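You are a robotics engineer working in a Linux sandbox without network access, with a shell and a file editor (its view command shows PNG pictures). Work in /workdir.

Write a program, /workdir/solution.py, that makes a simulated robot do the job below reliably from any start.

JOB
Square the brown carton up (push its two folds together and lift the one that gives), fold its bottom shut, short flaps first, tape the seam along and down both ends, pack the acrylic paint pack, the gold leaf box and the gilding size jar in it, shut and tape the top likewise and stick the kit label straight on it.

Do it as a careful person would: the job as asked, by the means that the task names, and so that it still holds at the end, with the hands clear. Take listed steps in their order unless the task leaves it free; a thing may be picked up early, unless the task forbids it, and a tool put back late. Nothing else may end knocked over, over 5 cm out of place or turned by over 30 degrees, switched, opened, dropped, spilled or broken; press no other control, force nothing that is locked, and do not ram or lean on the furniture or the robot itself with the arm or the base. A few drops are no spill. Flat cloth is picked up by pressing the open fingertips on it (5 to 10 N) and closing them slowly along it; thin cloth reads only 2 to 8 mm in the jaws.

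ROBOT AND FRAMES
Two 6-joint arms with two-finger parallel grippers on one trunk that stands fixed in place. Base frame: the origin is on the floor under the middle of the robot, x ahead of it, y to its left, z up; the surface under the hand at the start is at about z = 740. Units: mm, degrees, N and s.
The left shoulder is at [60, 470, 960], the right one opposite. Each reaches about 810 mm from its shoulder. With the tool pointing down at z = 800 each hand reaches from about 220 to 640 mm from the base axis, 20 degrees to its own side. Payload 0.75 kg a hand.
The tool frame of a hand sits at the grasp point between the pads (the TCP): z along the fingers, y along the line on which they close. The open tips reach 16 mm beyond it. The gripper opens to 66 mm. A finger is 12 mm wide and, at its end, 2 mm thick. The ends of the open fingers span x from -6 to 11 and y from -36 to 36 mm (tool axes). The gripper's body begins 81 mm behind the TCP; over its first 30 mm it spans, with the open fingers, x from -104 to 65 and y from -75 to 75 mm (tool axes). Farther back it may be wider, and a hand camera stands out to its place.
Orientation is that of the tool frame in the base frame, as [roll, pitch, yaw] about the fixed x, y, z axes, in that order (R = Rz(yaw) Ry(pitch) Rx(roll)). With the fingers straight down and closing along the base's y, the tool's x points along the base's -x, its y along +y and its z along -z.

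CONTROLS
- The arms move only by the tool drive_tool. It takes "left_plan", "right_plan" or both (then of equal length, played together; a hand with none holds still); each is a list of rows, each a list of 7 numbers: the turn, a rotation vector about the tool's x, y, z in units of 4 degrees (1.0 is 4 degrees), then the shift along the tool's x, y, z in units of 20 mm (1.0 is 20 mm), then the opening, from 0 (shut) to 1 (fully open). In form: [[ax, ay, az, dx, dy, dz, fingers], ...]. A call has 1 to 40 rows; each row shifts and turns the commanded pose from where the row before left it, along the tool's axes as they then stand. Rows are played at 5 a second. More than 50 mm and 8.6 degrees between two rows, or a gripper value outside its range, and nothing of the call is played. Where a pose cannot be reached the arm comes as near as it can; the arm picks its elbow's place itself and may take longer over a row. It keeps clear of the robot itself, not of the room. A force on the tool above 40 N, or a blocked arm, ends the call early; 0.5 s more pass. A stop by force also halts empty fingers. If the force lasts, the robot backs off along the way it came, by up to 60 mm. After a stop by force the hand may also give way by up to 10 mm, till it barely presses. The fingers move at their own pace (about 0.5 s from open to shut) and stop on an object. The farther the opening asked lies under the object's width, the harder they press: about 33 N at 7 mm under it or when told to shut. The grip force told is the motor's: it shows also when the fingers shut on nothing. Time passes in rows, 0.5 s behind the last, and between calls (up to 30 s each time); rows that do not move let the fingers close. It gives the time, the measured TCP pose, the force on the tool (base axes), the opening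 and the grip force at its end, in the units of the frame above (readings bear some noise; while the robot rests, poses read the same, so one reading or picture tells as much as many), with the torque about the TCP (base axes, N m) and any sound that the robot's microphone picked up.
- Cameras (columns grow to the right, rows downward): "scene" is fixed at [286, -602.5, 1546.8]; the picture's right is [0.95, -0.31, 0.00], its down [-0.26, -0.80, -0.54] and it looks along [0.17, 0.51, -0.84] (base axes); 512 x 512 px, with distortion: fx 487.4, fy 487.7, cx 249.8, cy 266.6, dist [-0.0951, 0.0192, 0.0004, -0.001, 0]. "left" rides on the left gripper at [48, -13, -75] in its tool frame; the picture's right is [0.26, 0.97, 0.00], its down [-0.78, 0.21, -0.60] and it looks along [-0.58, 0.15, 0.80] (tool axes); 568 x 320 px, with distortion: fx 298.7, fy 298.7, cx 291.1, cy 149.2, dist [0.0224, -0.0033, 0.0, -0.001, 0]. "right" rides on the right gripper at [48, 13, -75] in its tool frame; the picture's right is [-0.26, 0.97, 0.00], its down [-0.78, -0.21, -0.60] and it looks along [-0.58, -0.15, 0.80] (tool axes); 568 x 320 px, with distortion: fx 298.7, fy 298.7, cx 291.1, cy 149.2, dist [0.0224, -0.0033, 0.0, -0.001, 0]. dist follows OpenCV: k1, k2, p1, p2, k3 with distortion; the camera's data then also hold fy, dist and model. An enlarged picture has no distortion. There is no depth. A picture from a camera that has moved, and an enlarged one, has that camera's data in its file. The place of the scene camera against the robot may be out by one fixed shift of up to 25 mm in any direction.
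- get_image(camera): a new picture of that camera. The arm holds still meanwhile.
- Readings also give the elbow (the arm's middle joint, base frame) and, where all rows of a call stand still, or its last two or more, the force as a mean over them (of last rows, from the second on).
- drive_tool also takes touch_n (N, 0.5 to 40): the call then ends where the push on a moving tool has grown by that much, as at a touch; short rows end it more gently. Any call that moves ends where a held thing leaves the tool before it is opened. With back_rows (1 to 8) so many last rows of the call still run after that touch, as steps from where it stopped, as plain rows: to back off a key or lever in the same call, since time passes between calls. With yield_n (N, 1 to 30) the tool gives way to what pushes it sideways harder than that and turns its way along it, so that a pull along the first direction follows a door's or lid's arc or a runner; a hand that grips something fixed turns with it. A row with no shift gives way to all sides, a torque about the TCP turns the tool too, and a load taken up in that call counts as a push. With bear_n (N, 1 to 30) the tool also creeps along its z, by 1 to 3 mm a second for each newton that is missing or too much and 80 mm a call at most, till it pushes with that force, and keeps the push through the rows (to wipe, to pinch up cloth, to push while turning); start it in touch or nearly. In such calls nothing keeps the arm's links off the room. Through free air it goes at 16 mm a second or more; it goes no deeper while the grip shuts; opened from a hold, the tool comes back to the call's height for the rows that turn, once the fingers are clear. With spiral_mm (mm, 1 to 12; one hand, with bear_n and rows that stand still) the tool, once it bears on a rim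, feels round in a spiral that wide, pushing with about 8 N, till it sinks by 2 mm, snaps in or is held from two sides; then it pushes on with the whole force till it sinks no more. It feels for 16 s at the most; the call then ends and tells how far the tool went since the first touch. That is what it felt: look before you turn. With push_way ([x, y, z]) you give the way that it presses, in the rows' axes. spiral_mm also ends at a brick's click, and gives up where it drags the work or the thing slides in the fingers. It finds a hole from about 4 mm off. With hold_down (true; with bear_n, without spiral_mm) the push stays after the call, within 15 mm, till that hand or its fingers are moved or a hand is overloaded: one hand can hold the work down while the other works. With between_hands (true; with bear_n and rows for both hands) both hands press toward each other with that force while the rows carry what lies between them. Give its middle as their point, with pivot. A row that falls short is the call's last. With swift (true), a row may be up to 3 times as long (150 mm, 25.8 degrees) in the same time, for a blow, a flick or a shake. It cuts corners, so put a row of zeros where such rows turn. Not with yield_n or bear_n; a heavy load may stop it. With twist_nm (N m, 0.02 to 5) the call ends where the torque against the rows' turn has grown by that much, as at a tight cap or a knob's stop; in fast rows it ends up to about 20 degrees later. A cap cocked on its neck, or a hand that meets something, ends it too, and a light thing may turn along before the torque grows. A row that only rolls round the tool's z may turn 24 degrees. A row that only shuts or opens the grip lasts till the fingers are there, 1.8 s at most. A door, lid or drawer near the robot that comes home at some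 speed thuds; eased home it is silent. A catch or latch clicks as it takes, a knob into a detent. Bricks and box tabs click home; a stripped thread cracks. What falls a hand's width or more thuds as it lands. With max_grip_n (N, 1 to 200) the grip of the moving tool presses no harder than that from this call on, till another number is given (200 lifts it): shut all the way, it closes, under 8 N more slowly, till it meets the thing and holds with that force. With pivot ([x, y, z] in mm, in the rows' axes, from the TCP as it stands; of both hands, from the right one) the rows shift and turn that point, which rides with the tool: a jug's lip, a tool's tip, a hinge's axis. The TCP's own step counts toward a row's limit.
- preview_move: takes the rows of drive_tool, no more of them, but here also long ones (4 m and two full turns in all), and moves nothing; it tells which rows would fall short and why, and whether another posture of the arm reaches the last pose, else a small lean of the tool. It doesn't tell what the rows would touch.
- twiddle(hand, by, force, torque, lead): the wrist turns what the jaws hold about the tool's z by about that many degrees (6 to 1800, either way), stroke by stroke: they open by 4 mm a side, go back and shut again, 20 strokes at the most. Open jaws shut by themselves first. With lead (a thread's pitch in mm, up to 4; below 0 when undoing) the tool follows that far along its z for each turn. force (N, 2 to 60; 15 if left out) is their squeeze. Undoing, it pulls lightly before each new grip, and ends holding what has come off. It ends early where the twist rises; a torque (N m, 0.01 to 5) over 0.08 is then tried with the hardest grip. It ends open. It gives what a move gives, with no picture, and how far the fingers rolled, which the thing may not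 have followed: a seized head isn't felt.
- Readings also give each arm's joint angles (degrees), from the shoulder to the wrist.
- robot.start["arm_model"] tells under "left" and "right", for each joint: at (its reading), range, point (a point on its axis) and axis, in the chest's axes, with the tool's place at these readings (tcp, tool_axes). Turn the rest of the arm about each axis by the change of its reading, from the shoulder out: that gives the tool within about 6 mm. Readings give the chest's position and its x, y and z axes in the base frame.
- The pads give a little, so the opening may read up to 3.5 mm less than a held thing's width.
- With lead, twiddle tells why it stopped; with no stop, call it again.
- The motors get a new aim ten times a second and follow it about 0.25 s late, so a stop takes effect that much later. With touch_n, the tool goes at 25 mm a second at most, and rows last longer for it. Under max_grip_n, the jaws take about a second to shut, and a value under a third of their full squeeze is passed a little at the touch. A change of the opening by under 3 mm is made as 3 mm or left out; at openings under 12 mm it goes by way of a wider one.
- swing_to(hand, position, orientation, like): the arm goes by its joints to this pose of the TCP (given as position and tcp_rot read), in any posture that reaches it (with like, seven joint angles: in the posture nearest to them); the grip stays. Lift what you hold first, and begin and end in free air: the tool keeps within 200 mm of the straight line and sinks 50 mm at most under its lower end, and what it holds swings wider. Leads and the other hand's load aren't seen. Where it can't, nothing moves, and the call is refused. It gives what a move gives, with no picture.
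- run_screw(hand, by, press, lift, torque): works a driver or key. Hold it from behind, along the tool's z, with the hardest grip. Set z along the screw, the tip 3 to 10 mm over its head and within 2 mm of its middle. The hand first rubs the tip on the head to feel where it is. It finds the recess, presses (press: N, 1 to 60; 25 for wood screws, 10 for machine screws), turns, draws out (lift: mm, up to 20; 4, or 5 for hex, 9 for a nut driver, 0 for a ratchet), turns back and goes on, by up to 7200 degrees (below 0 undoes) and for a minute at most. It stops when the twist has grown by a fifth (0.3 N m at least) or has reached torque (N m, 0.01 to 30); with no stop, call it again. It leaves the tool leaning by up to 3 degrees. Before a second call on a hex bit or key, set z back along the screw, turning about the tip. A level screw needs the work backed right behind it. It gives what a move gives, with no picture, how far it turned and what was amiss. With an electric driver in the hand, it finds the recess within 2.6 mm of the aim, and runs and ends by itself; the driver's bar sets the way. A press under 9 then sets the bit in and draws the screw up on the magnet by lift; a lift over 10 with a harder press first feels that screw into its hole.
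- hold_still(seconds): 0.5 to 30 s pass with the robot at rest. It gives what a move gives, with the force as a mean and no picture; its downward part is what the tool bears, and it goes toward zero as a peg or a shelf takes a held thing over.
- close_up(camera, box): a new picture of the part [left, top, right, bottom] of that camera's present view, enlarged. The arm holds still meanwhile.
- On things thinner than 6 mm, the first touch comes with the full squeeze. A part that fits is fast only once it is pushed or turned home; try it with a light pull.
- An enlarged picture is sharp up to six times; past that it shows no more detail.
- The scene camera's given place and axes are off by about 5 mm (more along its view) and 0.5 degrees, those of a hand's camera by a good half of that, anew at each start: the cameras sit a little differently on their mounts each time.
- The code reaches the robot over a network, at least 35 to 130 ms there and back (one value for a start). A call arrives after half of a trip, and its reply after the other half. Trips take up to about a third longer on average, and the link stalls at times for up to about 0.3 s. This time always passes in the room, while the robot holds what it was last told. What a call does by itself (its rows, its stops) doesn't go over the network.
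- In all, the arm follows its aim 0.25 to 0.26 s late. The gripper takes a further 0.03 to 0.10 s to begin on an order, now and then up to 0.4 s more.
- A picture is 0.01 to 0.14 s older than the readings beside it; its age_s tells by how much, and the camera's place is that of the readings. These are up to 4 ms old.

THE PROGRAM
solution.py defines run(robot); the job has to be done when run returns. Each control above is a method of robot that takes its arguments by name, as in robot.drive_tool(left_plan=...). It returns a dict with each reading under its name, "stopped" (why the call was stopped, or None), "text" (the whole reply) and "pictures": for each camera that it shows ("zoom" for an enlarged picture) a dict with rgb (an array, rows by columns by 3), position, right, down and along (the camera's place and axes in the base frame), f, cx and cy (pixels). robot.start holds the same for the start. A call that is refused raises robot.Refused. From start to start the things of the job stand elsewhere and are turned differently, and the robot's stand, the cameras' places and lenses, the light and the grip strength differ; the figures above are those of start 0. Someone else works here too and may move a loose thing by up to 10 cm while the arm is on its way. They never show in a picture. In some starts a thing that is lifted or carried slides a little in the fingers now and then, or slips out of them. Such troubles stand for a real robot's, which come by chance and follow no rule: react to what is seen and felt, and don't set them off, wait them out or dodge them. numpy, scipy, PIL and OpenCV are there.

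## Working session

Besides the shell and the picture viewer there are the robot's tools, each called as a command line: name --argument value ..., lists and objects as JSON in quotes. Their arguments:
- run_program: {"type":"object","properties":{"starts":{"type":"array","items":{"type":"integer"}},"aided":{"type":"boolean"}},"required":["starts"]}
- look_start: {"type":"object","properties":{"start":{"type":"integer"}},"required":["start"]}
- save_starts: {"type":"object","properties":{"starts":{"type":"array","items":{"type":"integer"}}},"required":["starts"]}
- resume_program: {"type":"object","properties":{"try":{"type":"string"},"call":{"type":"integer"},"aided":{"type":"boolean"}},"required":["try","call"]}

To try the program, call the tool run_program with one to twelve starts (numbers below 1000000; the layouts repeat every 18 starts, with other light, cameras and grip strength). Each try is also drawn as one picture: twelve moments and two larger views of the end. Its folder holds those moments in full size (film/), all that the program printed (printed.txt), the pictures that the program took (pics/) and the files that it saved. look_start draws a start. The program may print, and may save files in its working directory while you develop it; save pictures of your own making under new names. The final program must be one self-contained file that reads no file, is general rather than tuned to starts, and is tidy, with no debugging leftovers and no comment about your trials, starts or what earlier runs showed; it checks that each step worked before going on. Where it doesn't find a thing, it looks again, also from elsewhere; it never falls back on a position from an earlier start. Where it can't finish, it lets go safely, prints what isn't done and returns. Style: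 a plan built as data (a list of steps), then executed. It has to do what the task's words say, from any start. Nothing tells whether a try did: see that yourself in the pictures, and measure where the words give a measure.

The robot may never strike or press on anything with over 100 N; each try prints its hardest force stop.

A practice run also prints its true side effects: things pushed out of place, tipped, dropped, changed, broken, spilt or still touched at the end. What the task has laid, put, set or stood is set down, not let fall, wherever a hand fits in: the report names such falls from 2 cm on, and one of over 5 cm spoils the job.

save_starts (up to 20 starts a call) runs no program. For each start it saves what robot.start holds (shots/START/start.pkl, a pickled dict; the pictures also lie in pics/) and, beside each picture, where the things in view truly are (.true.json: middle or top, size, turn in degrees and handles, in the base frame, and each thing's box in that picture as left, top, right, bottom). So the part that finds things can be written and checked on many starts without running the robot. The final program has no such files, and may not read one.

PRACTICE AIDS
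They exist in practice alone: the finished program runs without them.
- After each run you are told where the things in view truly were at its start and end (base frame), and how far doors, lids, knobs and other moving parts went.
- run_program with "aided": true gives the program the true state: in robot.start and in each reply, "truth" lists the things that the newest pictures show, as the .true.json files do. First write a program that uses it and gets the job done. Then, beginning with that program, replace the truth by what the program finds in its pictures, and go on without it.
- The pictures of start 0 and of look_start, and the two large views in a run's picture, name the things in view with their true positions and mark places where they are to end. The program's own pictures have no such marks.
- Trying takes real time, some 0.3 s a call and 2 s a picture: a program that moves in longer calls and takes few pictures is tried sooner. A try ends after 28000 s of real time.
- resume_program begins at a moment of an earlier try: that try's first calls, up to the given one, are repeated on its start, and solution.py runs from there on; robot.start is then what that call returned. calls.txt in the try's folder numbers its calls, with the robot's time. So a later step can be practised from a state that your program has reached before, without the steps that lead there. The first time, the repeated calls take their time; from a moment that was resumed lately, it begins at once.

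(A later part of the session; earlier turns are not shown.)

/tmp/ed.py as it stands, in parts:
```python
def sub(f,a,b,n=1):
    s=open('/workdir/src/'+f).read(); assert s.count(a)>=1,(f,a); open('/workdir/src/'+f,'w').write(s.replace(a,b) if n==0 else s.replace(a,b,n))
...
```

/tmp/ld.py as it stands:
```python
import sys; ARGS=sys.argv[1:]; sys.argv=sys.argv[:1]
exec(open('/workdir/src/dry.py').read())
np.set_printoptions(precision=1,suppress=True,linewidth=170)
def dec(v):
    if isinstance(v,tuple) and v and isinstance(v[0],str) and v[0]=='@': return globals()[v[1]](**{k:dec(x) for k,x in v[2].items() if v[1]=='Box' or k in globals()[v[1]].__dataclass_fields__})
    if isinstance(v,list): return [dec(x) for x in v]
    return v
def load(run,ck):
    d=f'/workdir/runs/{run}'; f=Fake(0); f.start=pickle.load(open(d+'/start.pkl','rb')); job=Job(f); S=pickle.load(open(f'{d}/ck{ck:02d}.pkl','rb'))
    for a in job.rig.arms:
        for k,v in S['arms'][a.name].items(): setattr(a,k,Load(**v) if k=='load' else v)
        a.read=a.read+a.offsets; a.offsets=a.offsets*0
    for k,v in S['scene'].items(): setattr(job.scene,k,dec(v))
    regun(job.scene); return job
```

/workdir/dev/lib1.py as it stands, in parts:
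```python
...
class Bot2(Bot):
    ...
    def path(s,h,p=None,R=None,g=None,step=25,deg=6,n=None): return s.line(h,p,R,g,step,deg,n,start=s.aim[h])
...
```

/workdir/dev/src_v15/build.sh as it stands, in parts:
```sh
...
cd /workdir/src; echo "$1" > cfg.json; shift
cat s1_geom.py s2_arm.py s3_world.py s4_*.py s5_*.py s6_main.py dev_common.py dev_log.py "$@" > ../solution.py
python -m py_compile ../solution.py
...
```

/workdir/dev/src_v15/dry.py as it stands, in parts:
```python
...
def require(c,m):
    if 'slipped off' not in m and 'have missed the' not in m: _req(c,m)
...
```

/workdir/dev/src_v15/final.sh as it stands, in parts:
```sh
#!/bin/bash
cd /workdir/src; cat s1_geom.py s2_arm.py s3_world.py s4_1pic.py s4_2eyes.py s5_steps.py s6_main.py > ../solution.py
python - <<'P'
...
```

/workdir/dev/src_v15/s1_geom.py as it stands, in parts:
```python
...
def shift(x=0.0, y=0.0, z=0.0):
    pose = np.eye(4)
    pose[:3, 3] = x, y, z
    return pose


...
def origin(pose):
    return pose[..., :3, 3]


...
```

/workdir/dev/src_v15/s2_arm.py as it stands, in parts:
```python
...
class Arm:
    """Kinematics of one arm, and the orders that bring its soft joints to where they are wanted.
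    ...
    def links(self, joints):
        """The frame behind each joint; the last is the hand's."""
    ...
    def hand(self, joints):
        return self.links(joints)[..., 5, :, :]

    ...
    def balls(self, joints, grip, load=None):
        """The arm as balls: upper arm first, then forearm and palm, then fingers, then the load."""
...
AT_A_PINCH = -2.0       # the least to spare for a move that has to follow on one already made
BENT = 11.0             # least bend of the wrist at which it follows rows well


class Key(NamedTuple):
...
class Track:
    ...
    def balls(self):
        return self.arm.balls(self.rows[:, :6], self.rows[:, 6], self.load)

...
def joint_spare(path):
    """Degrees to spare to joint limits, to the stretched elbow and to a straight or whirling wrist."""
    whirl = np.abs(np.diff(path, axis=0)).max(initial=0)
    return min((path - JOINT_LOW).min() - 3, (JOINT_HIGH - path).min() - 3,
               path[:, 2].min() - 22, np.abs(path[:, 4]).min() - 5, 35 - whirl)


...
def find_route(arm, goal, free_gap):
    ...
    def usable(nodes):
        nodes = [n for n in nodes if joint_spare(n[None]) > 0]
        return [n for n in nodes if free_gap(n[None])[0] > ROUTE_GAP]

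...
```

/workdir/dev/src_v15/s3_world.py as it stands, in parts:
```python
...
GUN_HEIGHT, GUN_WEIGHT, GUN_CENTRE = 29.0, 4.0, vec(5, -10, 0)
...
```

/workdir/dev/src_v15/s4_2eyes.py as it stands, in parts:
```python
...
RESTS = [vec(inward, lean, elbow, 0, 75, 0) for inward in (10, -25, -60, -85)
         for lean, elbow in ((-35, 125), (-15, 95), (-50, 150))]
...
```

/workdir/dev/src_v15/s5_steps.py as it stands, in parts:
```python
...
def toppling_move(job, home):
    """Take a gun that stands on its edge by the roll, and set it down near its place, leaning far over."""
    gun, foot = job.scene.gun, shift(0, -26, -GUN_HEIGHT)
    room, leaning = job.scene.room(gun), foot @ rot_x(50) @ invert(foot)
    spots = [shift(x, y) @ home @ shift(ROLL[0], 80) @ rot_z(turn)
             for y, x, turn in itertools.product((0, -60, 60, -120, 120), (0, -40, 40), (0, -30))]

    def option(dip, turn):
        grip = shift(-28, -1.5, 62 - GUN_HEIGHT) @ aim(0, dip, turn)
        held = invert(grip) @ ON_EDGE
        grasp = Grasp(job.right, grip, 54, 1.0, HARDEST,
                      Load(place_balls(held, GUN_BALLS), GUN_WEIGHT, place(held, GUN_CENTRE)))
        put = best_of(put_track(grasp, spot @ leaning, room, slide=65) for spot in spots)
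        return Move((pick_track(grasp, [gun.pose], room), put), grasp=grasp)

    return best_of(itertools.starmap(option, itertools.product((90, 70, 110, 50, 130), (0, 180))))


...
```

```bash
cd /workdir; export OMP_NUM_THREADS=1 OPENBLAS_NUM_THREADS=1; cat > /tmp/q.py <<'E'
exec(open('/tmp/ld.py').read())
job=load('119_start3015',4) if 0 else None
a=Arm('right')
for j in ([-43,-46,56,15,27,-36],[-12,-39,67,-30,26,7]):
    j=np.array(j,float); b=a.balls(j,0.); print(origin(a.hand(j)), origin(a.links(j))[[2,3]])
import json
print(json.load(open('/workdir/runs/119_start3015/pics/000_scene.json')) if os.path.exists('/workdir/runs/119_start3015/pics/000_scene.json') else os.listdir('/workdir/runs/119_start3015')[:20])
E
python /tmp/q.py; tail -40 runs/119_start3015/log.txt | cut -c1-220
```

```text
[  80.4 -454.3 1679.6] [[ -67.6 -351.  1211.2]
 [ -29.5 -386.6 1506.7]]
[ 208.4 -549.9 1628.3] [[ -79.4 -440.4 1230.6]
 [  58.4 -469.7 1495.5]]
{'position': [309.6, -775.4, 1491.0], 'right': [0.9468, -0.3219, 0.0], 'down': [-0.2362, -0.6946, -0.6795], 'along': [0.2187, 0.6433, -0.7337], 'f': 446.3, 'cx': 249.8, 'cy': 266.6, 'fy': 446.6, 'dist': [-0.0951, 0.0192, 0.0004, -0.001, 0], 'model': 'radial', 'age_s': 0.085}
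             true ly [ 403.3 -247.7  772.5] x [  -1.4 -100.     0.1] z [-100.     1.4    0. ] sh 22 fl [0. 0.]
   188 down     l [407 -66 742] e[1.4 0.4 0.2] r0.4 F[-2  3  6] w0.0 | r [ 402 -408  797] e[ 0.4 -3.6  1.5] r0.6 F[0 0 4] w49.5
       true
   190 touch    l [408 -68 742] e[2.2 4.5 0.2] r0.5 F[-8 14  9] w0.0 | r [ 402 -408  797] e[ 0.3 -3.2  1.1] r0.2 F[ 0 -1  2] w30.0
   191 lift     l [407 -72 742] e[1.2 1.2 0.4] r0.3 F[ 6 -4 -2] w0.0 | r [ 403 -275  887] e[-0.3  0.8  0.5] r0.2 F[-5 -4  0] w41.1
   192 hold     r [ 402 -273  886] e[-0.9  2.  -0.5] r0.2 F[-2 -2 12] w41.1
   193 leave    l [408  57 911] e[ 0.9 -0.4 -0.8] r0.4 F[ 4 -2 -5] w0.0
   194 bend     r [ 403 -182  845] e[-1.3 -0.   0.7] r0.3 F[-6 -5  3] w62.7
   196 leave    r [ 397 -313  945] e[-0.1  0.2  0. ] r0.2 F[ 1  0 -5] w51.6
     196 find None [147/159 d1.1 n1 p3] ly [ 402.8 -180.9  818.4] x [  -1.8 -100.    -0. ] z [-100.     1.8    0. ] sh 87 fl [0. 1.]
             true ly [ 402.6 -181.5  818.6] x [  -3.  -100.    -0.2] z [-100.    3.    0.] sh 87 fl [0. 0.]
== 4 have the tape gun in its place (call 199, t 422, real 1154)
== 5 stand it bottom up (call 199, t 422, real 1154)
     203 confirm False [75/85 d2.0 n1 p3] ly [ 403.2 -182.2  818.4] x [ -3.7 -99.9  -0. ] z [-99.9   3.7   0. ] sh 88 fl [1. 2.]
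             true ly [ 402.6 -181.6  818.6] x [  -3.  -100.    -0.1] z [-100.    3.   -0.] sh 87 fl [0. 0.]
     206 find None [248/269 d0.8 n1 p3] ly [ 403.9 -181.5  818.4] x [  -3. -100.   -0.] z [-100.    3.    0.] sh 87 fl [1. 3.]
             true ly [ 402.7 -181.6  818.6] x [  -3.  -100.    -0.1] z [-100.    3.   -0.] sh 87 fl [0. 1.]
     220 confirm True [78/89 d1.5 n1 p3] ly [ 403.2 -182.1  818.4] x [ -3.8 -99.9  -0. ] z [-99.9   3.8   0. ] sh 87 fl [1. 2.]
             true ly [ 402.6 -181.6  818.6] x [  -3.  -100.    -0.1] z [-100.    3.   -0.] sh 87 fl [0. 0.]
     225 confirm True [84/91 d1.3 n1 p3] ly [ 403.2 -182.7  818.4] x [ -3.6 -99.9  -0. ] z [-99.9   3.6   0. ] sh 88 fl [1. 2.]
             true ly [ 402.6 -181.6  818.6] x [  -3.  -100.    -0.1] z [-100.    3.   -0.] sh 87 fl [0. 0.]
   229 take     l [377 -72 841] e[-2.1 -2.7 -1.2] r0.3 F[-3 15  3] w48.0 | r [ 371 -289  841] e[-1.5  2.9 -1.2] r0.6 F[  3 -12  -4] w48.6
   230 move     l [340 -38 895] e[1.3 3.  0.5] r0.2 F[-10  16   6] w48.0 | r [ 468 -218  896] e[-1.8  2.6  1.9] r0.6 F[  4 -11   4] w48.6
   233 leave    l [318 -19 933] e[-4.  -2.4 -1. ] r0.4 F[ 3 -6 -7] w48.0 | r [ 487 -243  934] e[-0.   2.3 -0.6] r0.3 F[ 1  1 -4] w48.6
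     233 find None [449/498 d0.6 n1 p3] up [ 383.4 -143.3  866.5] az 126.4 tilt 0 sh 89 fl [ 1.  2.  1. -2.] [-0.  0.  1. -0.]
             true up [ 382.9 -143.6  866.3] az 126.3 tilt 0 sh 89 fl [ 0.  0.  0. -0.] [-0.  0.  1. -0.]
== 7 drop 0 (call 243)
     244 confirm False [162/215 d0.7 n1 p2] tape gun [ 482.9 -593.1] -10 err [0.2 1.9] 1.0
     246 find None [217/274 d0.6 n6 p2] tape gun [ 481.8 -593.7] -10 err [-0.9  1.3] 0.4
     252 confirm True [155/208 d0.7 n1 p2] tape gun [ 482.7 -592.9] -10 err [-0.1  2.1] 1.0
     259 confirm True [122/169 d0.7 n1 p2] tape gun [ 483.2 -593. ] -9 err [0.5 1.9] 1.0
   262 in       r [ 450 -604  756] e[-0.5  1.3 -2.8] r0.3 F[-4  1  4] w37.8
   263 shut     r [ 450 -607  756] e[-0.2 -1.2 -3. ] r0.4 F[-4  1  3] w21.9
       true [[490.0, -588.0, 769.0], -7.0, 0]
   265 lift     r [ 449 -604  855] e[-1.3  1.9 -4.1] r0.5 F[ 0  0 -9] w21.6
      STUCK 267 right [-12. -39.  67. -30.  26.   7.] [ 14.  -3. 104.  30.  41. -37.] [-28   6 138 109  17  53] [-43 -46  56  15  27 -36] [ 14  -3 104  30  41 -37]
      STUCK 268 right [-10. -38.  67. -33.  27.   8.] [ 14.  -3. 104.  30.  41. -37.] [-12 -39  67 -30  26   7] [ 14  -3 104  30  41 -37]
      STUCK 269 right [-10. -38.  67. -33.  27.   8.] [ 14.  -3. 104.  30.  41. -37.] [-10 -38  67 -33  27   8] [ 14  -3 104  30  41 -37]
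!! drop the right arm does not follow its way
end 269 {'left': 16.0, 'right': 26.3} real 1335
```

```bash
cd /workdir; export OMP_NUM_THREADS=1 OPENBLAS_NUM_THREADS=1; head -c 1200 runs/115_start2017/calls.txt 2>/dev/null || ls runs | tail -40; cat /tmp/dall.sh; sed -n 1,80p src/dry.py
```

```text
114_start2027
114_start2028
114_start2029
114_start2030
114_start2031
114_start2033
115_start3006
115_start3007
115_start3008
115_start3009
115_start3010
115_start3011
115_start3012
115_start3015
115_start3017
115_start3018
115_start3020
115_start3023
116_start3009
117_start3009
118_start3007
118_start3009
118_start3013
118_start3014
118_start3016
118_start3017
118_start3019
118_start3020
119_start3006
119_start3007
119_start3008
119_start3009
119_start3010
119_start3011
119_start3012
119_start3015
119_start3017
119_start3018
119_start3020
119_start3023
cd /workdir/src; export OMP_NUM_THREADS=1 OPENBLAS_NUM_THREADS=1
(timeout ${T:-560} python -u dry.py ${1:-0,1,2,3,4,5,6,7,8} > /tmp/d1.txt 2>&1 &  timeout ${T:-560} python -u dry.py ${2:-9,10,11,12,13,14,15,16,17} > /tmp/d2.txt 2>&1; wait); cat /tmp/d1.txt /tmp/d2.txt
"""planning dry run: python dry.py layouts [-v]"""
import sys
for f in('s1_geom','s2_arm','s3_world','s4_1pic','s4_2eyes','s5_steps','s6_main','dev_common'): exec(compile(open(f'/workdir/src/{f}.py').read(),f,'exec'))
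V='-v' in sys.argv; THR=12 if V else 5.5
class Fake:
    class Refused(Exception): pass
    def __init__(s,n): s.start=pickle.load(open(f'/workdir/shots/{n}/start.pkl','rb'))
ROWS=[0]; NEAR_ARMS=[99,'']; STEP=['']
def drive(self,rows,**o):
    n=len(next(iter(rows.values()))); ROWS[0]+=n+3
    B=[a.balls(rows[a][:,:6],rows[a][:,6]) if a in rows else a.body()[None] for a in self.arms]
    g=ball_gaps(*B).min()
    if g<NEAR_ARMS[0]: NEAR_ARMS[:]=g,STEP[0]+'/'+LEG[0]
    if g<8: LOG.append(f'ARMS {STEP[0][:12]}/{LEG[0]} {g:.0f}')
    for a,r in rows.items():
        if np.abs(r[0,:6]-a.row[:6]).max()>36: print('   !! jump',STEP[0],a.name,a.row[:6],r[0,:6])
        a.row=r[-1].copy(); a.read=a.row[:6].copy(); a.width=max(a.row[6]*JAWS,0)
        if a.row[6]==0: a.width=3
tape_shows=item_shows=lambda *a:True; label_skew=lambda j:0
LEG=['']; _pl=Rig.play
def _play(s,*l,**o): LEG[0]=l[0].name+l[0].arm.name[0]; _pl(s,*l,**o); LEG[0]+='+'
Rig.play=_play
_req=require
def require(c,m):
    if 'slipped off' not in m and 'have missed the' not in m: _req(c,m)
Eyes.in_hand=lambda s,t,a,g:Sighting(t.at(a.pose@invert(g)),Fit(0,99,99,0))
def _sw(s,arm,j): arm.row=np.r_[j,arm.row[6],0,0,0]; arm.read=j.copy(); LOG.append('X'+arm.name[0]) if V else 0; LOG.append('LOADFLIP '+STEP[0]) if len(arm.load.balls) else 0; return True
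Rig.swing=_sw
Grasp.holds=True; Rig.drive=drive; Rig.wait=lambda s,t:None
for k in('find','confirm','update'): setattr(Eyes,k,lambda s,*a,**k:True)
_T=Track.__init__
def _init(s,arm,legs,room,*a,**k): s.room=room; _T(s,arm,legs,room,*a,**k)
Track.__init__=_init
def why(t):
    if t.rows is None: return t.arm.name[0]+':reach'
    Q=t.rows[:,:6]; js=joint_spare(Q)
    leg=lambda i:next(n for n,sp in t.spans.items() if i<sp[-1].stop)
    if js<=t.spare+.01:
        m=np.minimum(Q-JOINT_LOW-3,JOINT_HIGH-Q-3); m[:,2]=Q[:,2]-22; m[:,4]=np.minimum(m[:,4],np.abs(Q[:,4])-5); m[1:]=np.minimum(m[1:],35-np.abs(np.diff(Q,axis=0))); i,j=np.unravel_index(m.argmin(),m.shape)
        return f'{t.arm.name[0]}:q{j+1}={Q[i,j]:.0f}@{leg(i)}'
    B=t.balls(); i=t.room.gaps(B).argmin(); b=B[i,FIRST_FOREARM_BALL:]; D=np.array([x.distance(b[:,:3])-b[:,3] for x in t.room.boxes]); k,j=np.unravel_index(D.argmin(),D.shape)
    if D.min()-3>t.spare+.01: return f'{t.arm.name[0]}:table@{leg(i)}'
    return f'{t.arm.name[0]}:box{origin(t.room.boxes[k].pose).round().astype(int)}ball{j}@{leg(i)}'
_f=feasible; LOG=[]
def feasible(o,what,least=0):
    if o is not None and (V or o.spare<THR):
        m=f'{STEP[0][:11]}/{what[:6]}: {o.spare:.0f}'+''.join(' '+why(t) for t in getattr(o,'tracks',[o]) if t.spare<THR)+(f' lim {o.limit:.0f}' if getattr(o,'limit',99)<THR else '')
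        if m not in LOG and not (m.startswith('pack') and o.spare>2.5 and not V): LOG.append(m)
    return _f(o,what,least)
_sa=set_aside
def set_aside(job,items,moves): LOG.append('ASIDE@'+STEP[0][:9]); _sa(job,items,moves)
def make(n):
    job=Job(Fake(n)); Eyes.survey=lambda s:fill_scene(s.scene,n); return job
def dry(n,upto=99):
    job=make(n); t0=time.time(); ROWS[0]=0; NEAR_ARMS[:]=99,''; LOG.clear(); places=[]
    for st in PLAN[:upto]:
        STEP[0]=st.name; t=time.time()
        try: st.do(job); require(st.check(job),'check')
        except Trouble as e: print(n,'FAIL',st.name,e,LOG); return job
        c=job.scene.carton
        if 'ready' in st.name: places.append((*origin(c.base if c.shear<45 else c.pose)[:2].round().astype(int).tolist(),round(heading(c.pose))))
        if V: print(f'{st.name:30s} {time.time()-t:.1f}s',show(c),LOG); LOG.clear()
    print(n,f'ok {time.time()-t0:.0f}s sim {ROWS[0]/5:.0f}s arms {NEAR_ARMS[0]:.0f} ({NEAR_ARMS[1]})',places,LOG); return job
if __name__=='__main__' and len(sys.argv)>1:
    for n in (range(18) if sys.argv[1]=='all' else map(int,sys.argv[1].split(','))): dry(n)
```

```bash
cd /workdir; export OMP_NUM_THREADS=1 OPENBLAS_NUM_THREADS=1; ls runs/115_start3006 runs/119_start3015 | head -40; sed -n 20,26p runs/115_start3006/calls.txt | cut -c1-300; cat src/dev_log.py | head -120
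```

```text
runs/115_start3006:
calls.txt
film
film.png
pics
printed.txt
solution.py

runs/119_start3015:
calls.txt
ck01.pkl
ck02.pkl
ck03.pkl
ck04.pkl
ck05.pkl
ck06.pkl
ck99.pkl
film
film.png
log.txt
look_0067_confirm.jpg
look_0074_confirm.jpg
look_0091_find.jpg
look_0097_confirm.jpg
look_0104_confirm.jpg
look_0118_find.jpg
look_0125_confirm.jpg
look_0133_confirm.jpg
look_0141_find.jpg
look_0146_confirm.jpg
look_0154_confirm.jpg
look_0167_find.jpg
look_0176_confirm.jpg
look_0184_confirm.jpg
look_0196_find.jpg
look_0203_confirm.jpg
look_0206_find.jpg
look_0220_confirm.jpg
look_0225_confirm.jpg
look_0233_find.jpg
20 54.9 s get_image
21 61.5 s drive_tool
22 61.6 s get_image
23 67.7 s drive_tool
24 67.8 s get_image
25 73.0 s drive_tool
26 73.1 s get_image


# ---- logging and checkpoints
import re
CFG = json.load(open('/workdir/src/cfg.json'))
STRENGTH={}; T0=time.time(); LOGF = open('log.txt','w'); NCALL=[0]; LAST={}; TRUTH={}
def log(*a): LOGF.write(' '.join(map(str,a))+'\n'); LOGF.flush()
_call=Rig.call
def call(self,control,**k):
    if NCALL[0]==CFG.get('calls'): NCALL[0]+=1; raise Enough()
    NCALL[0]+=1; r=_call(self,control,**k); LAST.update(r)
    for h in('left','right'): STRENGTH[h]=max(STRENGTH.get(h,0),r.get(h+'_grip_force',0))
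    for t in r.get('truth') or []:
        if r.get('pictures'): TRUTH[t['name']]=FRESH[t['name']]=t
    for l in r['text'].split('\n'):
        if l.startswith('heard'): log('     ',l)
        elif control in('drive_tool','swing_to') and l.strip() and not re.match(r'(time|left|right|chest|truth|stops so)',l) and not r.get('stopped'): log('      TEXT',NCALL[0],l[:260])
    if r.get('stopped'): log('      STOP',r['stopped'])
    return r
Rig.call=call
def status(a):
    e=invert(a.target)@a.pose
    return f"{a.name[0]} {origin(a.pose).round().astype(int)} e{origin(a.pose)-origin(a.target)} r{np.linalg.norm(turn_of(e)):.1f} F{np.round(LAST.get(a.name+'_force',[0])).astype(int)} w{a.width:.1f}"+(f' q{a.joints.round().astype(int)} dq{(a.joints-a.row[:6]).round().astype(int)}' if CFG.get('q') else '')
_play=Rig.play
def play(self,*legs,**o):
    if legs[0].name in CFG.get('split',[]) and len(legs[0].stretches)>CFG.get('chunk',1):
        k=CFG.get('chunk',1)
        for i in range(0,len(legs[0].stretches),k):
            play(self,*(l._replace(stretches=l.stretches[i:i+k]) for l in legs),**o)
        return
    try: _play(self,*legs,**o)
    finally:
        if legs[0].name not in CFG.get('mute',['near','leave','in','shut','open','above','up']): log(f"  {NCALL[0]:4d} {legs[0].name:8s}",' | '.join(status(l.arm) for l in legs))
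    if legs[0].name in CFG.get('snap',[]) : snap(self,legs[0].name)
Rig.play=play
def snap(rig,tag):
    if 'zoom' in CFG and tag not in('carton','items'): r=rig.call('close_up',camera='scene',box=CFG['zoom']); im=r['pictures']['zoom']
    else: r=rig.call('get_image',camera='scene'); im=r['pictures']['scene']
    cv2.imwrite(f'snap_{NCALL[0]:04d}_{tag}.jpg',im['rgb'][...,::-1])
    if r.get('truth'):
        c=true_carton(r['truth'])
        if rig.right.load.weight==GUN_WEIGHT: log('       gun',true_roller(r['truth']))
        log('       true',*([[t['centre'],t.get('yaw'),t.get('tilt')] for t in r['truth'] if t['name'] in CFG['watch']] if 'watch' in CFG else [show(c) if c else None]))
        for a in rig.arms:
            for t in r['truth']:
                if a.load.weight and t['name'] in CFG.get('watch',[]) and 'carton' not in t['name']: log('       in hand',place(invert(a.pose),place(GAUGE[0],t['centre'])))
    for h in CFG.get('hands',[]): cv2.imwrite(f'snap_{NCALL[0]:04d}_{tag}_{h}.jpg',rig.call('get_image',camera=h)['pictures'][h]['rgb'][...,::-1])
    return r
_swing=Rig.swing
def swing(self,arm,j):
    if np.abs(arm.joints[:3]-j[:3]).max()>.1 and abs(abs(j[4])-BENT)>.01: log('      swing',arm.name,arm.joints,j)
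    r=_swing(self,arm,j)
    if not r: log('      REFUSED',NCALL[0],arm.name,arm.joints.round(),j.round(),origin(arm.pose).round(),origin(arm.hand(j)).round(),ROUTE[0])
    return r
_tr=Rig.take_route
def take_route(s,arm,*a):
    r=_tr(s,arm,*a)
    if not r: log('      STUCK',NCALL[0],arm.name,arm.joints.round(),arm.row[:6].round(),ROUTE[0])
    return r
Rig.take_route=take_route
ROUTE=['']; _fr=find_route
def find_route(a,g,f): r=_fr(a,g,f); ROUTE[0]=' '.join(str(x.round().astype(int)) for x in r); return r
Rig.swing=swing
def enc(v):
    if isinstance(v,(Carton,Thing)): return ('@',type(v).__name__,{k:enc(x) for k,x in v.__dict__.items()})
    if isinstance(v,Box): return ('@','Box',v._asdict())
    if isinstance(v,list): return [enc(x) for x in v]
    return v
def dec(v):
    if isinstance(v,tuple) and v and isinstance(v[0],str) and v[0]=='@': return globals()[v[1]](**{k:dec(x) for k,x in v[2].items() if k!='spot'})
    if isinstance(v,list): return [dec(x) for x in v]
    return v
def cameras(E): return [E.fixed,*E.hands.values()]
def state(job):
    arms={a.name:{k:(v.__dict__ if k=='load' else v) for k,v in a.__dict__.items()} for a in job.rig.arms}
    return dict(n=NCALL[0],arms=arms,scene={k:enc(v) for k,v in job.scene.__dict__.items()},cams=[(c.error,c.mount,c.table_tone) for c in cameras(job.eyes)],truth=TRUTH,gauge=GAUGE[0])
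def save_state(job,name): pickle.dump(state(job),open(name,'wb'))
def load_state(job,name):
    S=pickle.load(open(name,'rb')); NCALL[0]=S['n']; TRUTH.update(S['truth']); GAUGE[0]=S['gauge']
    for a in job.rig.arms:
        for k,v in S['arms'][a.name].items(): setattr(a,k,Load(**v) if k=='load' else v)
        if 'trimmed_at' not in S['arms'][a.name]: a.trimmed_at=a.row[:6].copy()
    for k,v in S['scene'].items(): setattr(job.scene,k,dec(v))
    regun(job.scene)
    for a,b in zip(job.scene.items,Scene().items): a.across=b.across
    for c,v in zip(cameras(job.eyes),S['cams']): c.error,c.mount,c.table_tone=v
GAUGE=[np.eye(4)]; FRESH={}
def versus(thing):
    if thing.pose is None: return 'none'
    if isinstance(thing,Carton):
        t=true_carton(FRESH.values())
        if t is None: return show(thing)
        t=t.at(GAUGE[0]@t.pose); return show(thing)+'\n             true '+show(t)
    n={'tape gun':'red tape gun','label feeder':'kit label'}.get(thing.name,thing.name); c=origin(thing.boxes()[0].pose if n=='kit label' else thing.pose); s=f'{thing.name} {c[:2]} {heading(thing.pose):.0f}'
    t=FRESH.get(n)
    if t and n!='leaflet': s+=f" err {(c-place(GAUGE[0],t['centre']))[:2]} {wrap(heading(thing.pose)-t['yaw']-90*(n=='kit label')-heading(GAUGE[0]),180) if thing.turns else 0:.1f}"
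    return s
FITS=[]; SHOTS=[]
_P=Picture.__init__
def _pinit(s,camera,shot,body):
    _P(s,camera,shot,body); s.shot=shot; s.n=NCALL[0]; SHOTS[:]=[shot]
    if CFG.get('rec'): pickle.dump(dict(cam=camera.name,shot=shot,body=body,read=s.read),open(f'p{NCALL[0]:04d}.pkl','wb'))
Picture.__init__=_pinit
_refine=Eyes.refine
def refine(s,thing,pictures,*a,**k):
    r=_refine(s,thing,pictures,*a,**k); FITS[:]=[f for f in FITS if f[1] is pictures]+[(r,pictures,s.surroundings(thing))]; return r
Eyes.refine=refine
def spy(name):
    old=getattr(Eyes,name)
    def new(s,thing,*a,**k):
        FITS.clear(); FRESH.clear(); n=NCALL[0]; r='raised'
        try: r=old(s,thing,*a,**k); return r
        finally:
            if FITS:
                last=[f for f in FITS if f[1] is FITS[-1][1]]; b=max(last,key=lambda f:f[0].fit.score); f=b[0].fit
                log(f'    {n:4d} {name} {r} [{f.matched}/{f.shown} d{f.doubt:.1f} n{len(FITS)} p{len(b[1])}]',versus(thing))
                cv2.imwrite(f'look_{n:04d}_{name}.jpg',strip([draw(p,b[0].thing.boxes(),b[2]) for p in b[1][-4:]]))
    setattr(Eyes,name,new)
spy('find'); spy('confirm'); spy('update')
JOB=[]
```

```bash
cd /workdir; export OMP_NUM_THREADS=1 OPENBLAS_NUM_THREADS=1; grep -l "STUCK" runs/11[1-9]*/log.txt runs/10*/log.txt | head -20; grep -h "STUCK" runs/11[1-9]*/log.txt runs/10*/log.txt | cut -c1-200 | head -20
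cat > /tmp/q.py <<'E'
exec(open('/tmp/ld.py').read())
a=Arm('right')
print([round(origin(a.hand(r))[2]) for r in RESTS[:3]])
import glob
for run in sorted(glob.glob('/workdir/runs/114_*'))[:4]:
    zs=[]
    for f in sorted(glob.glob(run+'/p0*.pkl'))[::5]:
        d=pickle.load(open(f,'rb')); zs.append((d['body'][:,2]+d['body'][:,3]).max())
    print(run,np.round(sorted(zs)[-5:]) if zs else None)
E
python /tmp/q.py
```

```text
runs/119_start3011/log.txt
runs/119_start3015/log.txt
      STUCK 197 right [-24. -38.  68.  31.  25. -22.] [ 14.  -3. 105.  30.  40. -36.] [ -2  11 129  98  18  63] [-26 -46  56  14  27 -35] [ 14  -3 105  30  40 -36]
      STUCK 267 right [-12. -39.  67. -30.  26.   7.] [ 14.  -3. 104.  30.  41. -37.] [-28   6 138 109  17  53] [-43 -46  56  15  27 -36] [ 14  -3 104  30  41 -37]
      STUCK 268 right [-10. -38.  67. -33.  27.   8.] [ 14.  -3. 104.  30.  41. -37.] [-12 -39  67 -30  26   7] [ 14  -3 104  30  41 -37]
      STUCK 269 right [-10. -38.  67. -33.  27.   8.] [ 14.  -3. 104.  30.  41. -37.] [-10 -38  67 -33  27   8] [ 14  -3 104  30  41 -37]
[1031, 1122, 931]
/workdir/runs/114_start2017 None
/workdir/runs/114_start2018 None
/workdir/runs/114_start2019 None
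/workdir/runs/114_start2020 None
```

```bash
cd /workdir; export OMP_NUM_THREADS=1 OPENBLAS_NUM_THREADS=1; cat > /tmp/e.py <<'E'
exec(open('/tmp/ed.py').read())
sub('s2_arm.py',"""BENT = 11.0             # least bend of the wrist at which it follows rows well
""","""BENT = 11.0             # least bend of the wrist at which it follows rows well
CEILING = 1450.0        # for a hand on a detour
""")
sub('s2_arm.py',"nodes = [n for n in nodes if joint_spare(n[None]) > 0]","nodes = [n for n in nodes if joint_spare(n[None]) > 0 and origin(arm.hand(n))[2] < CEILING]")
sub('s5_steps.py',"""    gun, foot = job.scene.gun, shift(0, -26, -GUN_HEIGHT)
""","""    gun, foot = job.scene.gun, shift(0, -26, -GUN_HEIGHT)
    require(gun.on_edge, "the tape gun has fallen over")
""")
sub('s5_steps.py',"slide=65","slide=105")
E
python /tmp/e.py; sed -i 's/^# flat gun.*/raise SystemExit/' /tmp/tp.py; python /tmp/tp.py; grep -n "HUB" src/*.py | head -3 | cut -c1-400
```

```text
3016 12/12 12/12 12/12 12/12 12/12 12/12 12/12 12/12 12/12 12/12 12/12 12/12 12/12 12/12 12/12 12/12 12/12 12/12 0.0s
3007 12/12 12/12 12/12 12/12 12/12 12/12 12/12 12/12 12/12 12/12 12/12 12/12 12/12 12/12 12/12 12/12 12/12 12/12 0.0s
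3017 12/12 12/12 12/12 12/12 12/12 12/12 12/12 12/12 12/12 12/12 12/12 12/12 12/12 12/12 12/12 12/12 12/12 12/12 0.0s
3019 12/12 12/12 12/12 12/12 12/12 12/12 12/12 12/12 12/12 12/12 12/12 12/12 12/12 12/12 12/12 12/12 12/12 12/12 0.0s
3020 12/12 12/12 12/12 12/12 12/12 12/12 12/12 12/12 12/12 12/12 12/12 12/12 12/12 12/12 12/12 12/12 12/12 12/12 0.0s
src/dev_common.py:9:HUB = [(478,-527,22),(554,-472,38),(495,-405,27),(466,-470,-12),(522,-499,11),(569,-372,23),(519,-466,17),(546,-341,3),(487,-438,13),(535,-567,-8),(532,-430,29),(461,-646,-1),(519,-550,12),(455,-503,10),(566,-594,2),(504,-558,13),(523,-476,7),(491,-488,-5)]
src/dev_common.py:44:    x,y,a=HUB[n]; scene.gun.pose=shift(x,y,TABLE+GUN_HEIGHT)@rot_z(a)@shift(*-ROLL)
```

```bash
cd /workdir/src; export OMP_NUM_THREADS=1 OPENBLAS_NUM_THREADS=1; cat build.sh final.sh; ./build.sh '{"rec":1,"setbacks":9}'; sed -n 120,200p dev_log.py; df -h /workdir | tail -1
```

```text
#!/bin/bash
# build.sh 'json cfg' extra files...
cd /workdir/src; echo "$1" > cfg.json; shift
cat s1_geom.py s2_arm.py s3_world.py s4_*.py s5_*.py s6_main.py dev_common.py dev_log.py "$@" > ../solution.py
python -m py_compile ../solution.py
python - <<'P'
import json,pickle
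c=json.load(open('cfg.json'))
if c.get('from'): print('resume',c['from'],pickle.load(open(f"/workdir/runs/{c['from']}/ck{c['first']:02d}.pkl",'rb'))['n'])
P
#!/bin/bash
cd /workdir/src; cat s1_geom.py s2_arm.py s3_world.py s4_1pic.py s4_2eyes.py s5_steps.py s6_main.py > ../solution.py
python - <<'P'
import ast,re,collections
src=open('/workdir/solution.py').read(); t=ast.parse(src)
words=collections.Counter(re.findall(r'[A-Za-z_]\w*',src))
names=set()
for n in ast.walk(t):
    if isinstance(n,(ast.FunctionDef,ast.ClassDef)): names.add(n.name)
    elif isinstance(n,ast.Name) and isinstance(n.ctx,ast.Store): names.add(n.id)
    elif isinstance(n,ast.alias): names.add(n.asname or n.name)
    elif isinstance(n,ast.arg): names.add(n.arg)
    elif isinstance(n,ast.Attribute) and isinstance(n.ctx,ast.Store): names.add(n.attr)
print('lines',src.count('\n'),'longest',max(map(len,src.splitlines())),'once:',sorted(n for n in names if words[n]==1))
P
JOB=[]
_ji=Job.__init__
def ji(s,r): _ji(s,r); JOB.append(s)
Job.__init__=ji
def seam_frame(): return invert(top_of(JOB[0].scene.carton)@shift(z=CARD/2))
def true_roller(truth):
    for t in truth:
        if 'tape gun' in t['name']:
            f=lambda p: place(seam_frame(),place(GAUGE[0],p)); c,h=f(t['centre']),f(t['handles'][0])
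            s2=azimuth((c-h)[[0,2]])+np.degrees(math.atan2(17.5,93)); r=c[[0,2]]+141*vec(cos(s2),sin(s2))-50*vec(sin(s2),-cos(s2))
            return f'true slant {s2:.0f} roller [{r[0]:.0f} {c[1]+1.5*(c[1]-h[1]):.0f} {r[1]:.0f}]'
_ih=Eyes.in_hand
def in_hand(s,thing,arm,grip):
    FRESH.clear(); n=NCALL[0]; g=s.glance; P=[]; s.glance=lambda *a:(P.extend(g(*a)),P)[1]
    r=_ih(s,thing,arm,grip); del s.glance; F=seam_frame()
    log(f'    {n:4d} in_hand [{r.fit.matched}/{r.fit.shown} p{len(P)}]',r.fit.values,'nominal',place(F@arm.pose@invert(grip),ROLLER).round(),'seen',place(F@r.thing.pose,ROLLER).round(),true_roller(FRESH.values()))
    cv2.imwrite(f'look_{n:04d}_inhand.jpg',strip([draw(p,r.thing.boxes(),BACKDROP) for p in P]))
    return r
Eyes.in_hand=in_hand
def told(name):
    old=globals()[name]
    def new(job,*a): n=NCALL[0]; r=old(job,*a); log(f'    {n:4d} {name} {r} ({NCALL[0]-n} calls)'); cv2.imwrite(f'look_{n:04d}_{name}.jpg',SHOTS[-1]['rgb'][...,::-1]); return r
    globals()[name]=new
told('tape_shows'); told('item_shows'); told('label_skew')
_survey=Eyes.survey
def survey(s):
    _survey(s); FRESH.update(TRUTH); t=true_carton(TRUTH.values())
    if t: GAUGE[0]=s.scene.carton.pose@invert(tidy(t).pose)
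    log('    edges',s.scene.near_edge,s.scene.left_edge,'gauge',place(GAUGE[0],(400,-100,740))-(400,-100,740),f'{heading(GAUGE[0]):.1f}','offs',*(a.offsets for a in s.rig.arms))
    for th in s.scene.things(): log('      ',versus(th).split('\n')[0])
Eyes.survey=survey
_cal=Eyes.calibrate
def calibrate(s,*a): r=_cal(s,*a); f=_refine(s,r,a[1]).fit; log('    calibrated',f.matched,f.shown,len(a[1])); return r
Eyes.calibrate=calibrate
class Enough(Exception): pass
def run(robot):
    import traceback,builtins
    first=CFG.get('first',0)
    if CFG.get('from'): robot.start['pictures']=pickle.load(open(f"/workdir/runs/{CFG['from']}/start.pkl",'rb'))['pictures']
    pickle.dump(dict(robot.start),open('start.pkl','wb'))
    job=Job(robot); count=[0]
    if CFG.get('from'): load_state(job,f"/workdir/runs/{CFG['from']}/ck{first:02d}.pkl")
    def say(*a):
        log('!!',*a); builtins.print(*a)
        if 'Setback' in a[0]:
            if not isinstance(sys.exc_info()[1],Trouble): log(traceback.format_exc(limit=-4))
            snap(job.rig,'setback'); count[0]+=1
            if count[0]>CFG.get('setbacks',99): raise Enough()
    globals()['print']=say
    def wrapped(i,step):
        def do(job): log(f'== {i} {step.name} (call {NCALL[0]}, t {LAST.get("time",0):.0f}, real {time.time()-T0:.0f})'); step.do(job)
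        def check(job):
            r=step.check(job)
            if r and not os.path.exists(f'ck{i+1:02d}.pkl'): save_state(job,f'ck{i+1:02d}.pkl')
            return r
        return step._replace(do=do,check=check)
    try:
        plan=[wrapped(i,s) for i,s in enumerate(PLAN)][first:CFG.get('upto',99)]
        for step in work_through(job,plan): print('Not done:',step.name)
        if 'experiment' in globals(): experiment(job)
        log('end',NCALL[0],STRENGTH,f'real {time.time()-T0:.0f}'); save_state(job,'ck99.pkl')
    except Enough: log('enough')
    except Exception:
        log(traceback.format_exc(limit=-4)); snap(job.rig,'fail')
/dev/vda        252G   31G   51G  39% /
```

run_program --starts '[4014,4015,4016,4017,4018,4019,4020,4021,4022,4023,4024,4025]'

```text
start 4014: the program ran to its end; ended at 1729 s after 898 calls; force stops 0; side effects: none; picture: runs/120_start4014/film.png
truly, at the start (base frame, mm): brown carton middle [408.0, -153.0, 742.0], turned -72.0 degrees; acrylic paint pack middle [326.0, 235.0, 754.0], turned -7.0 degrees; brown carton inside top [366.0, -167.0, 818.0], turned -72.0 degrees; gold leaf box middle [314.0, 109.0, 756.0], turned 82.0 degrees; gilding size jar middle [406.0, 82.0, 760.0], turned -163.0 degrees; kit label middle [539.0, 113.0, 815.0], turned -102.0 degrees; brown carton left bottom flap middle [318.0, -151.0, 748.0], turned to 0.0 degrees (shut 90.0, open 0.0); brown carton front bottom flap middle [324.0, -181.0, 742.0], turned to 0.0 degrees (shut 90.0, open 0.0); brown carton left wall middle [399.0, -125.0, 748.0], turned to 2.0 degrees (shut 90.0, open 0.0); label feeder middle [564.0, 108.0, 777.0], turned -102.0 degrees; brown carton back bottom flap middle [370.0, -323.0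, 751.0], turned to 0.0 degrees (shut 90.0, open 0.0); brown carton left top flap middle [480.0, -98.0, 748.0], turned to 0.0 degrees (shut 90.0, open 0.0); brown carton back wall middle [455.0, -296.0, 751.0], turned to 178.0 degrees (shut 90.0, open 0.0); brown carton front top flap middle [493.0, -126.0, 742.0], turned to 0.0 degrees (shut 90.0, open 0.0); brown carton right bottom flap middle [383.0, -351.0, 744.0], turned to -0.0 degrees (shut 90.0, open 0.0); brown carton right wall middle [464.0, -325.0, 744.0], turned to 2.0 degrees (shut 90.0, open 0.0)
truly, at the end (base frame, mm): brown carton middle [428.0, -117.0, 792.0], turned -58.0 degrees; kit label middle [344.0, -182.0, 845.0], turned -147.0 degrees; brown carton right top flap middle [400.0, -219.0, 839.0], turned to 89.9 degrees (shut 90.0, open 0.0); brown carton back top flap middle [334.0, -184.0, 843.0], turned to 90.2 degrees (shut 90.0, open 0.0); brown carton right wall middle [422.0, -251.0, 792.0], turned to 87.5 degrees (shut 90.0, open 0.0); red tape gun middle [466.0, -547.0, 769.0], turned 37.0 degrees; brown carton front top flap middle [396.0, -137.0, 843.0], turned to 90.2 degrees (shut 90.0, open 0.0); brown carton back wall middle [302.0, -204.0, 792.0], turned to 92.5 degrees (shut 90.0, open 0.0); brown carton left top flap middle [329.0, -102.0, 839.0], turned to 89.9 degrees (shut 90.0, open 0.0)
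truly, parts that move: brown carton left bottom flap turns from 90 (shut) to 0 (open) degrees: 0 at the start, 0 to 120 on the way, 89.7 at the end; brown carton front bottom flap turns from 90 (shut) to 0 (open) degrees: 0 at the start, -0.3 to 90.3 on the way, 90 at the end; brown carton left wall turns from 90 (shut) to 0 (open) degrees: 2 at the start, 2 to 133.2 on the way, 87.5 at the end; brown carton back bottom flap turns from 90 (shut) to 0 (open) degrees: 0 at the start, 0 to 90.3 on the way, 90 at the end; brown carton left top flap turns from 90 (shut) to 0 (open) degrees: 0 at the start, -60.8 to 122.5 on the way, 89.9 at the end; brown carton back wall turns from 90 (shut) to 0 (open) degrees: 178 at the start, 46.8 to 178 on the way, 92.5 at the end; brown carton front top flap turns from 90 (shut) to 0 (open) degrees: 0 at the start, -61.9 to 90.3 on the way, 90.2 at the end; brown carton right bottom flap turns from 90 (shut) to 0 (open) degrees: -0 at the start, -0 to 127 on the way, 89.7 at the end
Setback at 'lay the flat carton ready': the hand does not get round the gilding size jar
Setback at 'lay the flat carton ready': a move was stopped: stopped in row 6 (left hand): the held thing left the tool; the commanded pose is now the measured one
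Setback at 'stand it top up': a move was stopped: stopped in row 17 (left hand): the held thing left the tool; the commanded pose is now the measured one

start 4015: the program ran to its end; ended at 1642 s after 819 calls; force stops 0; side effects: none; picture: runs/120_start4015/film.png
truly, at the start (base frame, mm): acrylic paint pack middle [425.0, 234.0, 754.0], turned 60.0 degrees; brown carton inside top [492.0, -138.0, 818.0], turned -95.0 degrees; gold leaf box middle [480.0, 83.0, 756.0], turned 150.0 degrees; gilding size jar middle [600.0, 207.0, 760.0], turned 169.0 degrees; kit label middle [646.0, 70.0, 815.0], turned -104.0 degrees; brown carton left bottom flap middle [455.0, -104.0, 748.0], turned to 0.0 degrees (shut 90.0, open 0.0); brown carton front bottom flap middle [448.0, -134.0, 742.0], turned to 0.0 degrees (shut 90.0, open 0.0); brown carton back bottom flap middle [434.0, -283.0, 751.0], turned to 0.0 degrees (shut 90.0, open 0.0); brown carton left wall middle [540.0, -112.0, 748.0], turned to 2.0 degrees (shut 90.0, open 0.0); brown carton right bottom flap middle [435.0, -314.0, 744.0], turned to -0.0 degrees (shut 90.0, open 0.0); brown carton back wall middle [522.0, -292.0, 751.0], turned to 178.0 degrees (shut 90.0, open 0.0); brown carton right wall middle [520.0, -322.0, 744.0], turned to 2.0 degrees (shut 90.0, open 0.0); brown carton left top flap middle [624.0, -120.0, 748.0], turned to 0.0 degrees (shut 90.0, open 0.0); brown carton front top flap middle [625.0, -151.0, 742.0], turned to 0.0 degrees (shut 90.0, open 0.0); brown carton back top flap middle [611.0, -300.0, 751.0], turned to 0.0 degrees (shut 90.0, open 0.0); label feeder middle [671.0, 64.0, 777.0], turned -104.0 degrees
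truly, at the end (base frame, mm): brown carton middle [452.0, -122.0, 792.0], turned -57.0 degrees; kit label middle [365.0, -180.0, 845.0], turned -147.0 degrees; brown carton right top flap middle [425.0, -224.0, 839.0], turned to 89.9 degrees (shut 90.0, open 0.0); brown carton back top flap middle [358.0, -188.0, 843.0], turned to 90.2 degrees (shut 90.0, open 0.0); brown carton right wall middle [447.0, -255.0, 792.0], turned to 88.1 degrees (shut 90.0, open 0.0); brown carton front top flap middle [420.0, -143.0, 843.0], turned to 90.2 degrees (shut 90.0, open 0.0); brown carton back wall middle [326.0, -209.0, 792.0], turned to 91.9 degrees (shut 90.0, open 0.0); red tape gun middle [547.0, -511.0, 769.0], turned 35.0 degrees; brown carton left top flap middle [353.0, -107.0, 839.0], turned to 89.9 degrees (shut 90.0, open 0.0)
truly, parts that move: brown carton left bottom flap turns from 90 (shut) to 0 (open) degrees: 0 at the start, 0 to 119.4 on the way, 89.7 at the end; brown carton front bottom flap turns from 90 (shut) to 0 (open) degrees: 0 at the start, -0.3 to 90.3 on the way, 89.9 at the end; brown carton back bottom flap turns from 90 (shut) to 0 (open) degrees: 0 at the start, 0 to 90.3 on the way, 90 at the end; brown carton left wall turns from 90 (shut) to 0 (open) degrees: 2 at the start, 2 to 132.8 on the way, 88.1 at the end; brown carton right bottom flap turns from 90 (shut) to 0 (open) degrees: -0 at the start, -0 to 127.9 on the way, 89.7 at the end; brown carton back wall turns from 90 (shut) to 0 (open) degrees: 178 at the start, 47.2 to 178 on the way, 91.9 at the end; brown carton right wall turns from 90 (shut) to 0 (open) degrees: 2 at the start, 2 to 132.8 on the way, 88.1 at the end; brown carton left top flap turns from 90 (shut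) to 0 (open) degrees: 0 at the start, -60.2 to 119.9 on the way, 89.9 at the end
Setback at 'pack the gold leaf box': a move was stopped: stopped in row 6 (left hand): the held thing left the tool; the commanded pose is now the measured one

start 4016: the program ran to its end; ended at 1725 s after 855 calls; force stops 0; side effects: none; picture: runs/120_start4016/film.png
truly, at the start (base frame, mm): acrylic paint pack middle [340.0, 203.0, 754.0], turned -18.0 degrees; brown carton inside top [320.0, -102.0, 818.0], turned -73.0 degrees; gold leaf box middle [315.0, 95.0, 756.0], turned 180.0 degrees; gilding size jar middle [337.0, 315.0, 760.0], turned -67.0 degrees; kit label middle [470.0, 132.0, 815.0], turned -104.0 degrees; brown carton left wall middle [355.0, -61.0, 748.0], turned to 2.0 degrees (shut 90.0, open 0.0); brown carton left bottom flap middle [273.0, -85.0, 748.0], turned to 0.0 degrees (shut 90.0, open 0.0); label feeder middle [495.0, 126.0, 777.0], turned -104.0 degrees; brown carton front bottom flap middle [278.0, -115.0, 742.0], turned to 0.0 degrees (shut 90.0, open 0.0); brown carton left top flap middle [436.0, -37.0, 748.0], turned to 0.0 degrees (shut 90.0, open 0.0); brown carton front top flap middle [448.0, -64.0, 742.0], turned to 0.0 degrees (shut 90.0, open 0.0); brown carton back wall middle [406.0, -233.0, 751.0], turned to 178.0 degrees (shut 90.0, open 0.0); brown carton back bottom flap middle [321.0, -259.0, 751.0], turned to 0.0 degrees (shut 90.0, open 0.0); brown carton back top flap middle [491.0, -208.0, 751.0], turned to 0.0 degrees (shut 90.0, open 0.0); brown carton right wall middle [415.0, -262.0, 744.0], turned to 2.0 degrees (shut 90.0, open 0.0); brown carton right bottom flap middle [333.0,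 -286.0, 744.0], turned to -0.0 degrees (shut 90.0, open 0.0)
truly, at the end (base frame, mm): brown carton middle [428.0, -109.0, 792.0], turned -56.0 degrees; kit label middle [341.0, -173.0, 845.0], turned -146.0 degrees; brown carton right top flap middle [402.0, -212.0, 839.0], turned to 89.9 degrees (shut 90.0, open 0.0); red tape gun middle [473.0, -432.0, 769.0], turned 28.0 degrees; brown carton back top flap middle [335.0, -178.0, 843.0], turned to 90.2 degrees (shut 90.0, open 0.0); brown carton right wall middle [425.0, -243.0, 792.0], turned to 87.6 degrees (shut 90.0, open 0.0); brown carton front top flap middle [396.0, -130.0, 843.0], turned to 90.2 degrees (shut 90.0, open 0.0); brown carton back wall middle [303.0, -199.0, 792.0], turned to 92.4 degrees (shut 90.0, open 0.0); brown carton left top flap middle [329.0, -96.0, 839.0], turned to 89.9 degrees (shut 90.0, open 0.0)
truly, parts that move: brown carton left wall turns from 90 (shut) to 0 (open) degrees: 2 at the start, 2 to 133.4 on the way, 87.6 at the end; brown carton left bottom flap turns from 90 (shut) to 0 (open) degrees: 0 at the start, 0 to 122.7 on the way, 89.7 at the end; brown carton front bottom flap turns from 90 (shut) to 0 (open) degrees: 0 at the start, 0 to 90.3 on the way, 90 at the end; brown carton left top flap turns from 90 (shut) to 0 (open) degrees: 0 at the start, -58.7 to 119.3 on the way, 89.9 at the end; brown carton front top flap turns from 90 (shut) to 0 (open) degrees: 0 at the start, -60.9 to 90.3 on the way, 90.2 at the end; brown carton back wall turns from 90 (shut) to 0 (open) degrees: 178 at the start, 46.6 to 178 on the way, 92.4 at the end; brown carton back bottom flap turns from 90 (shut) to 0 (open) degrees: 0 at the start, 0 to 90.3 on the way,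 90 at the end; brown carton back top flap turns from 90 (shut) to 0 (open) degrees: 0 at the start, -66 to 90.3 on the way, 90.2 at the end
Setback at 'lay it on its side': a move was stopped: stopped in row 6 (left hand): the held thing left the tool; the commanded pose is now the measured one

start 4017: the program ran to its end; ended at 1894 s after 978 calls; force stops 0; side effects: none; picture: runs/120_start4017/film.png
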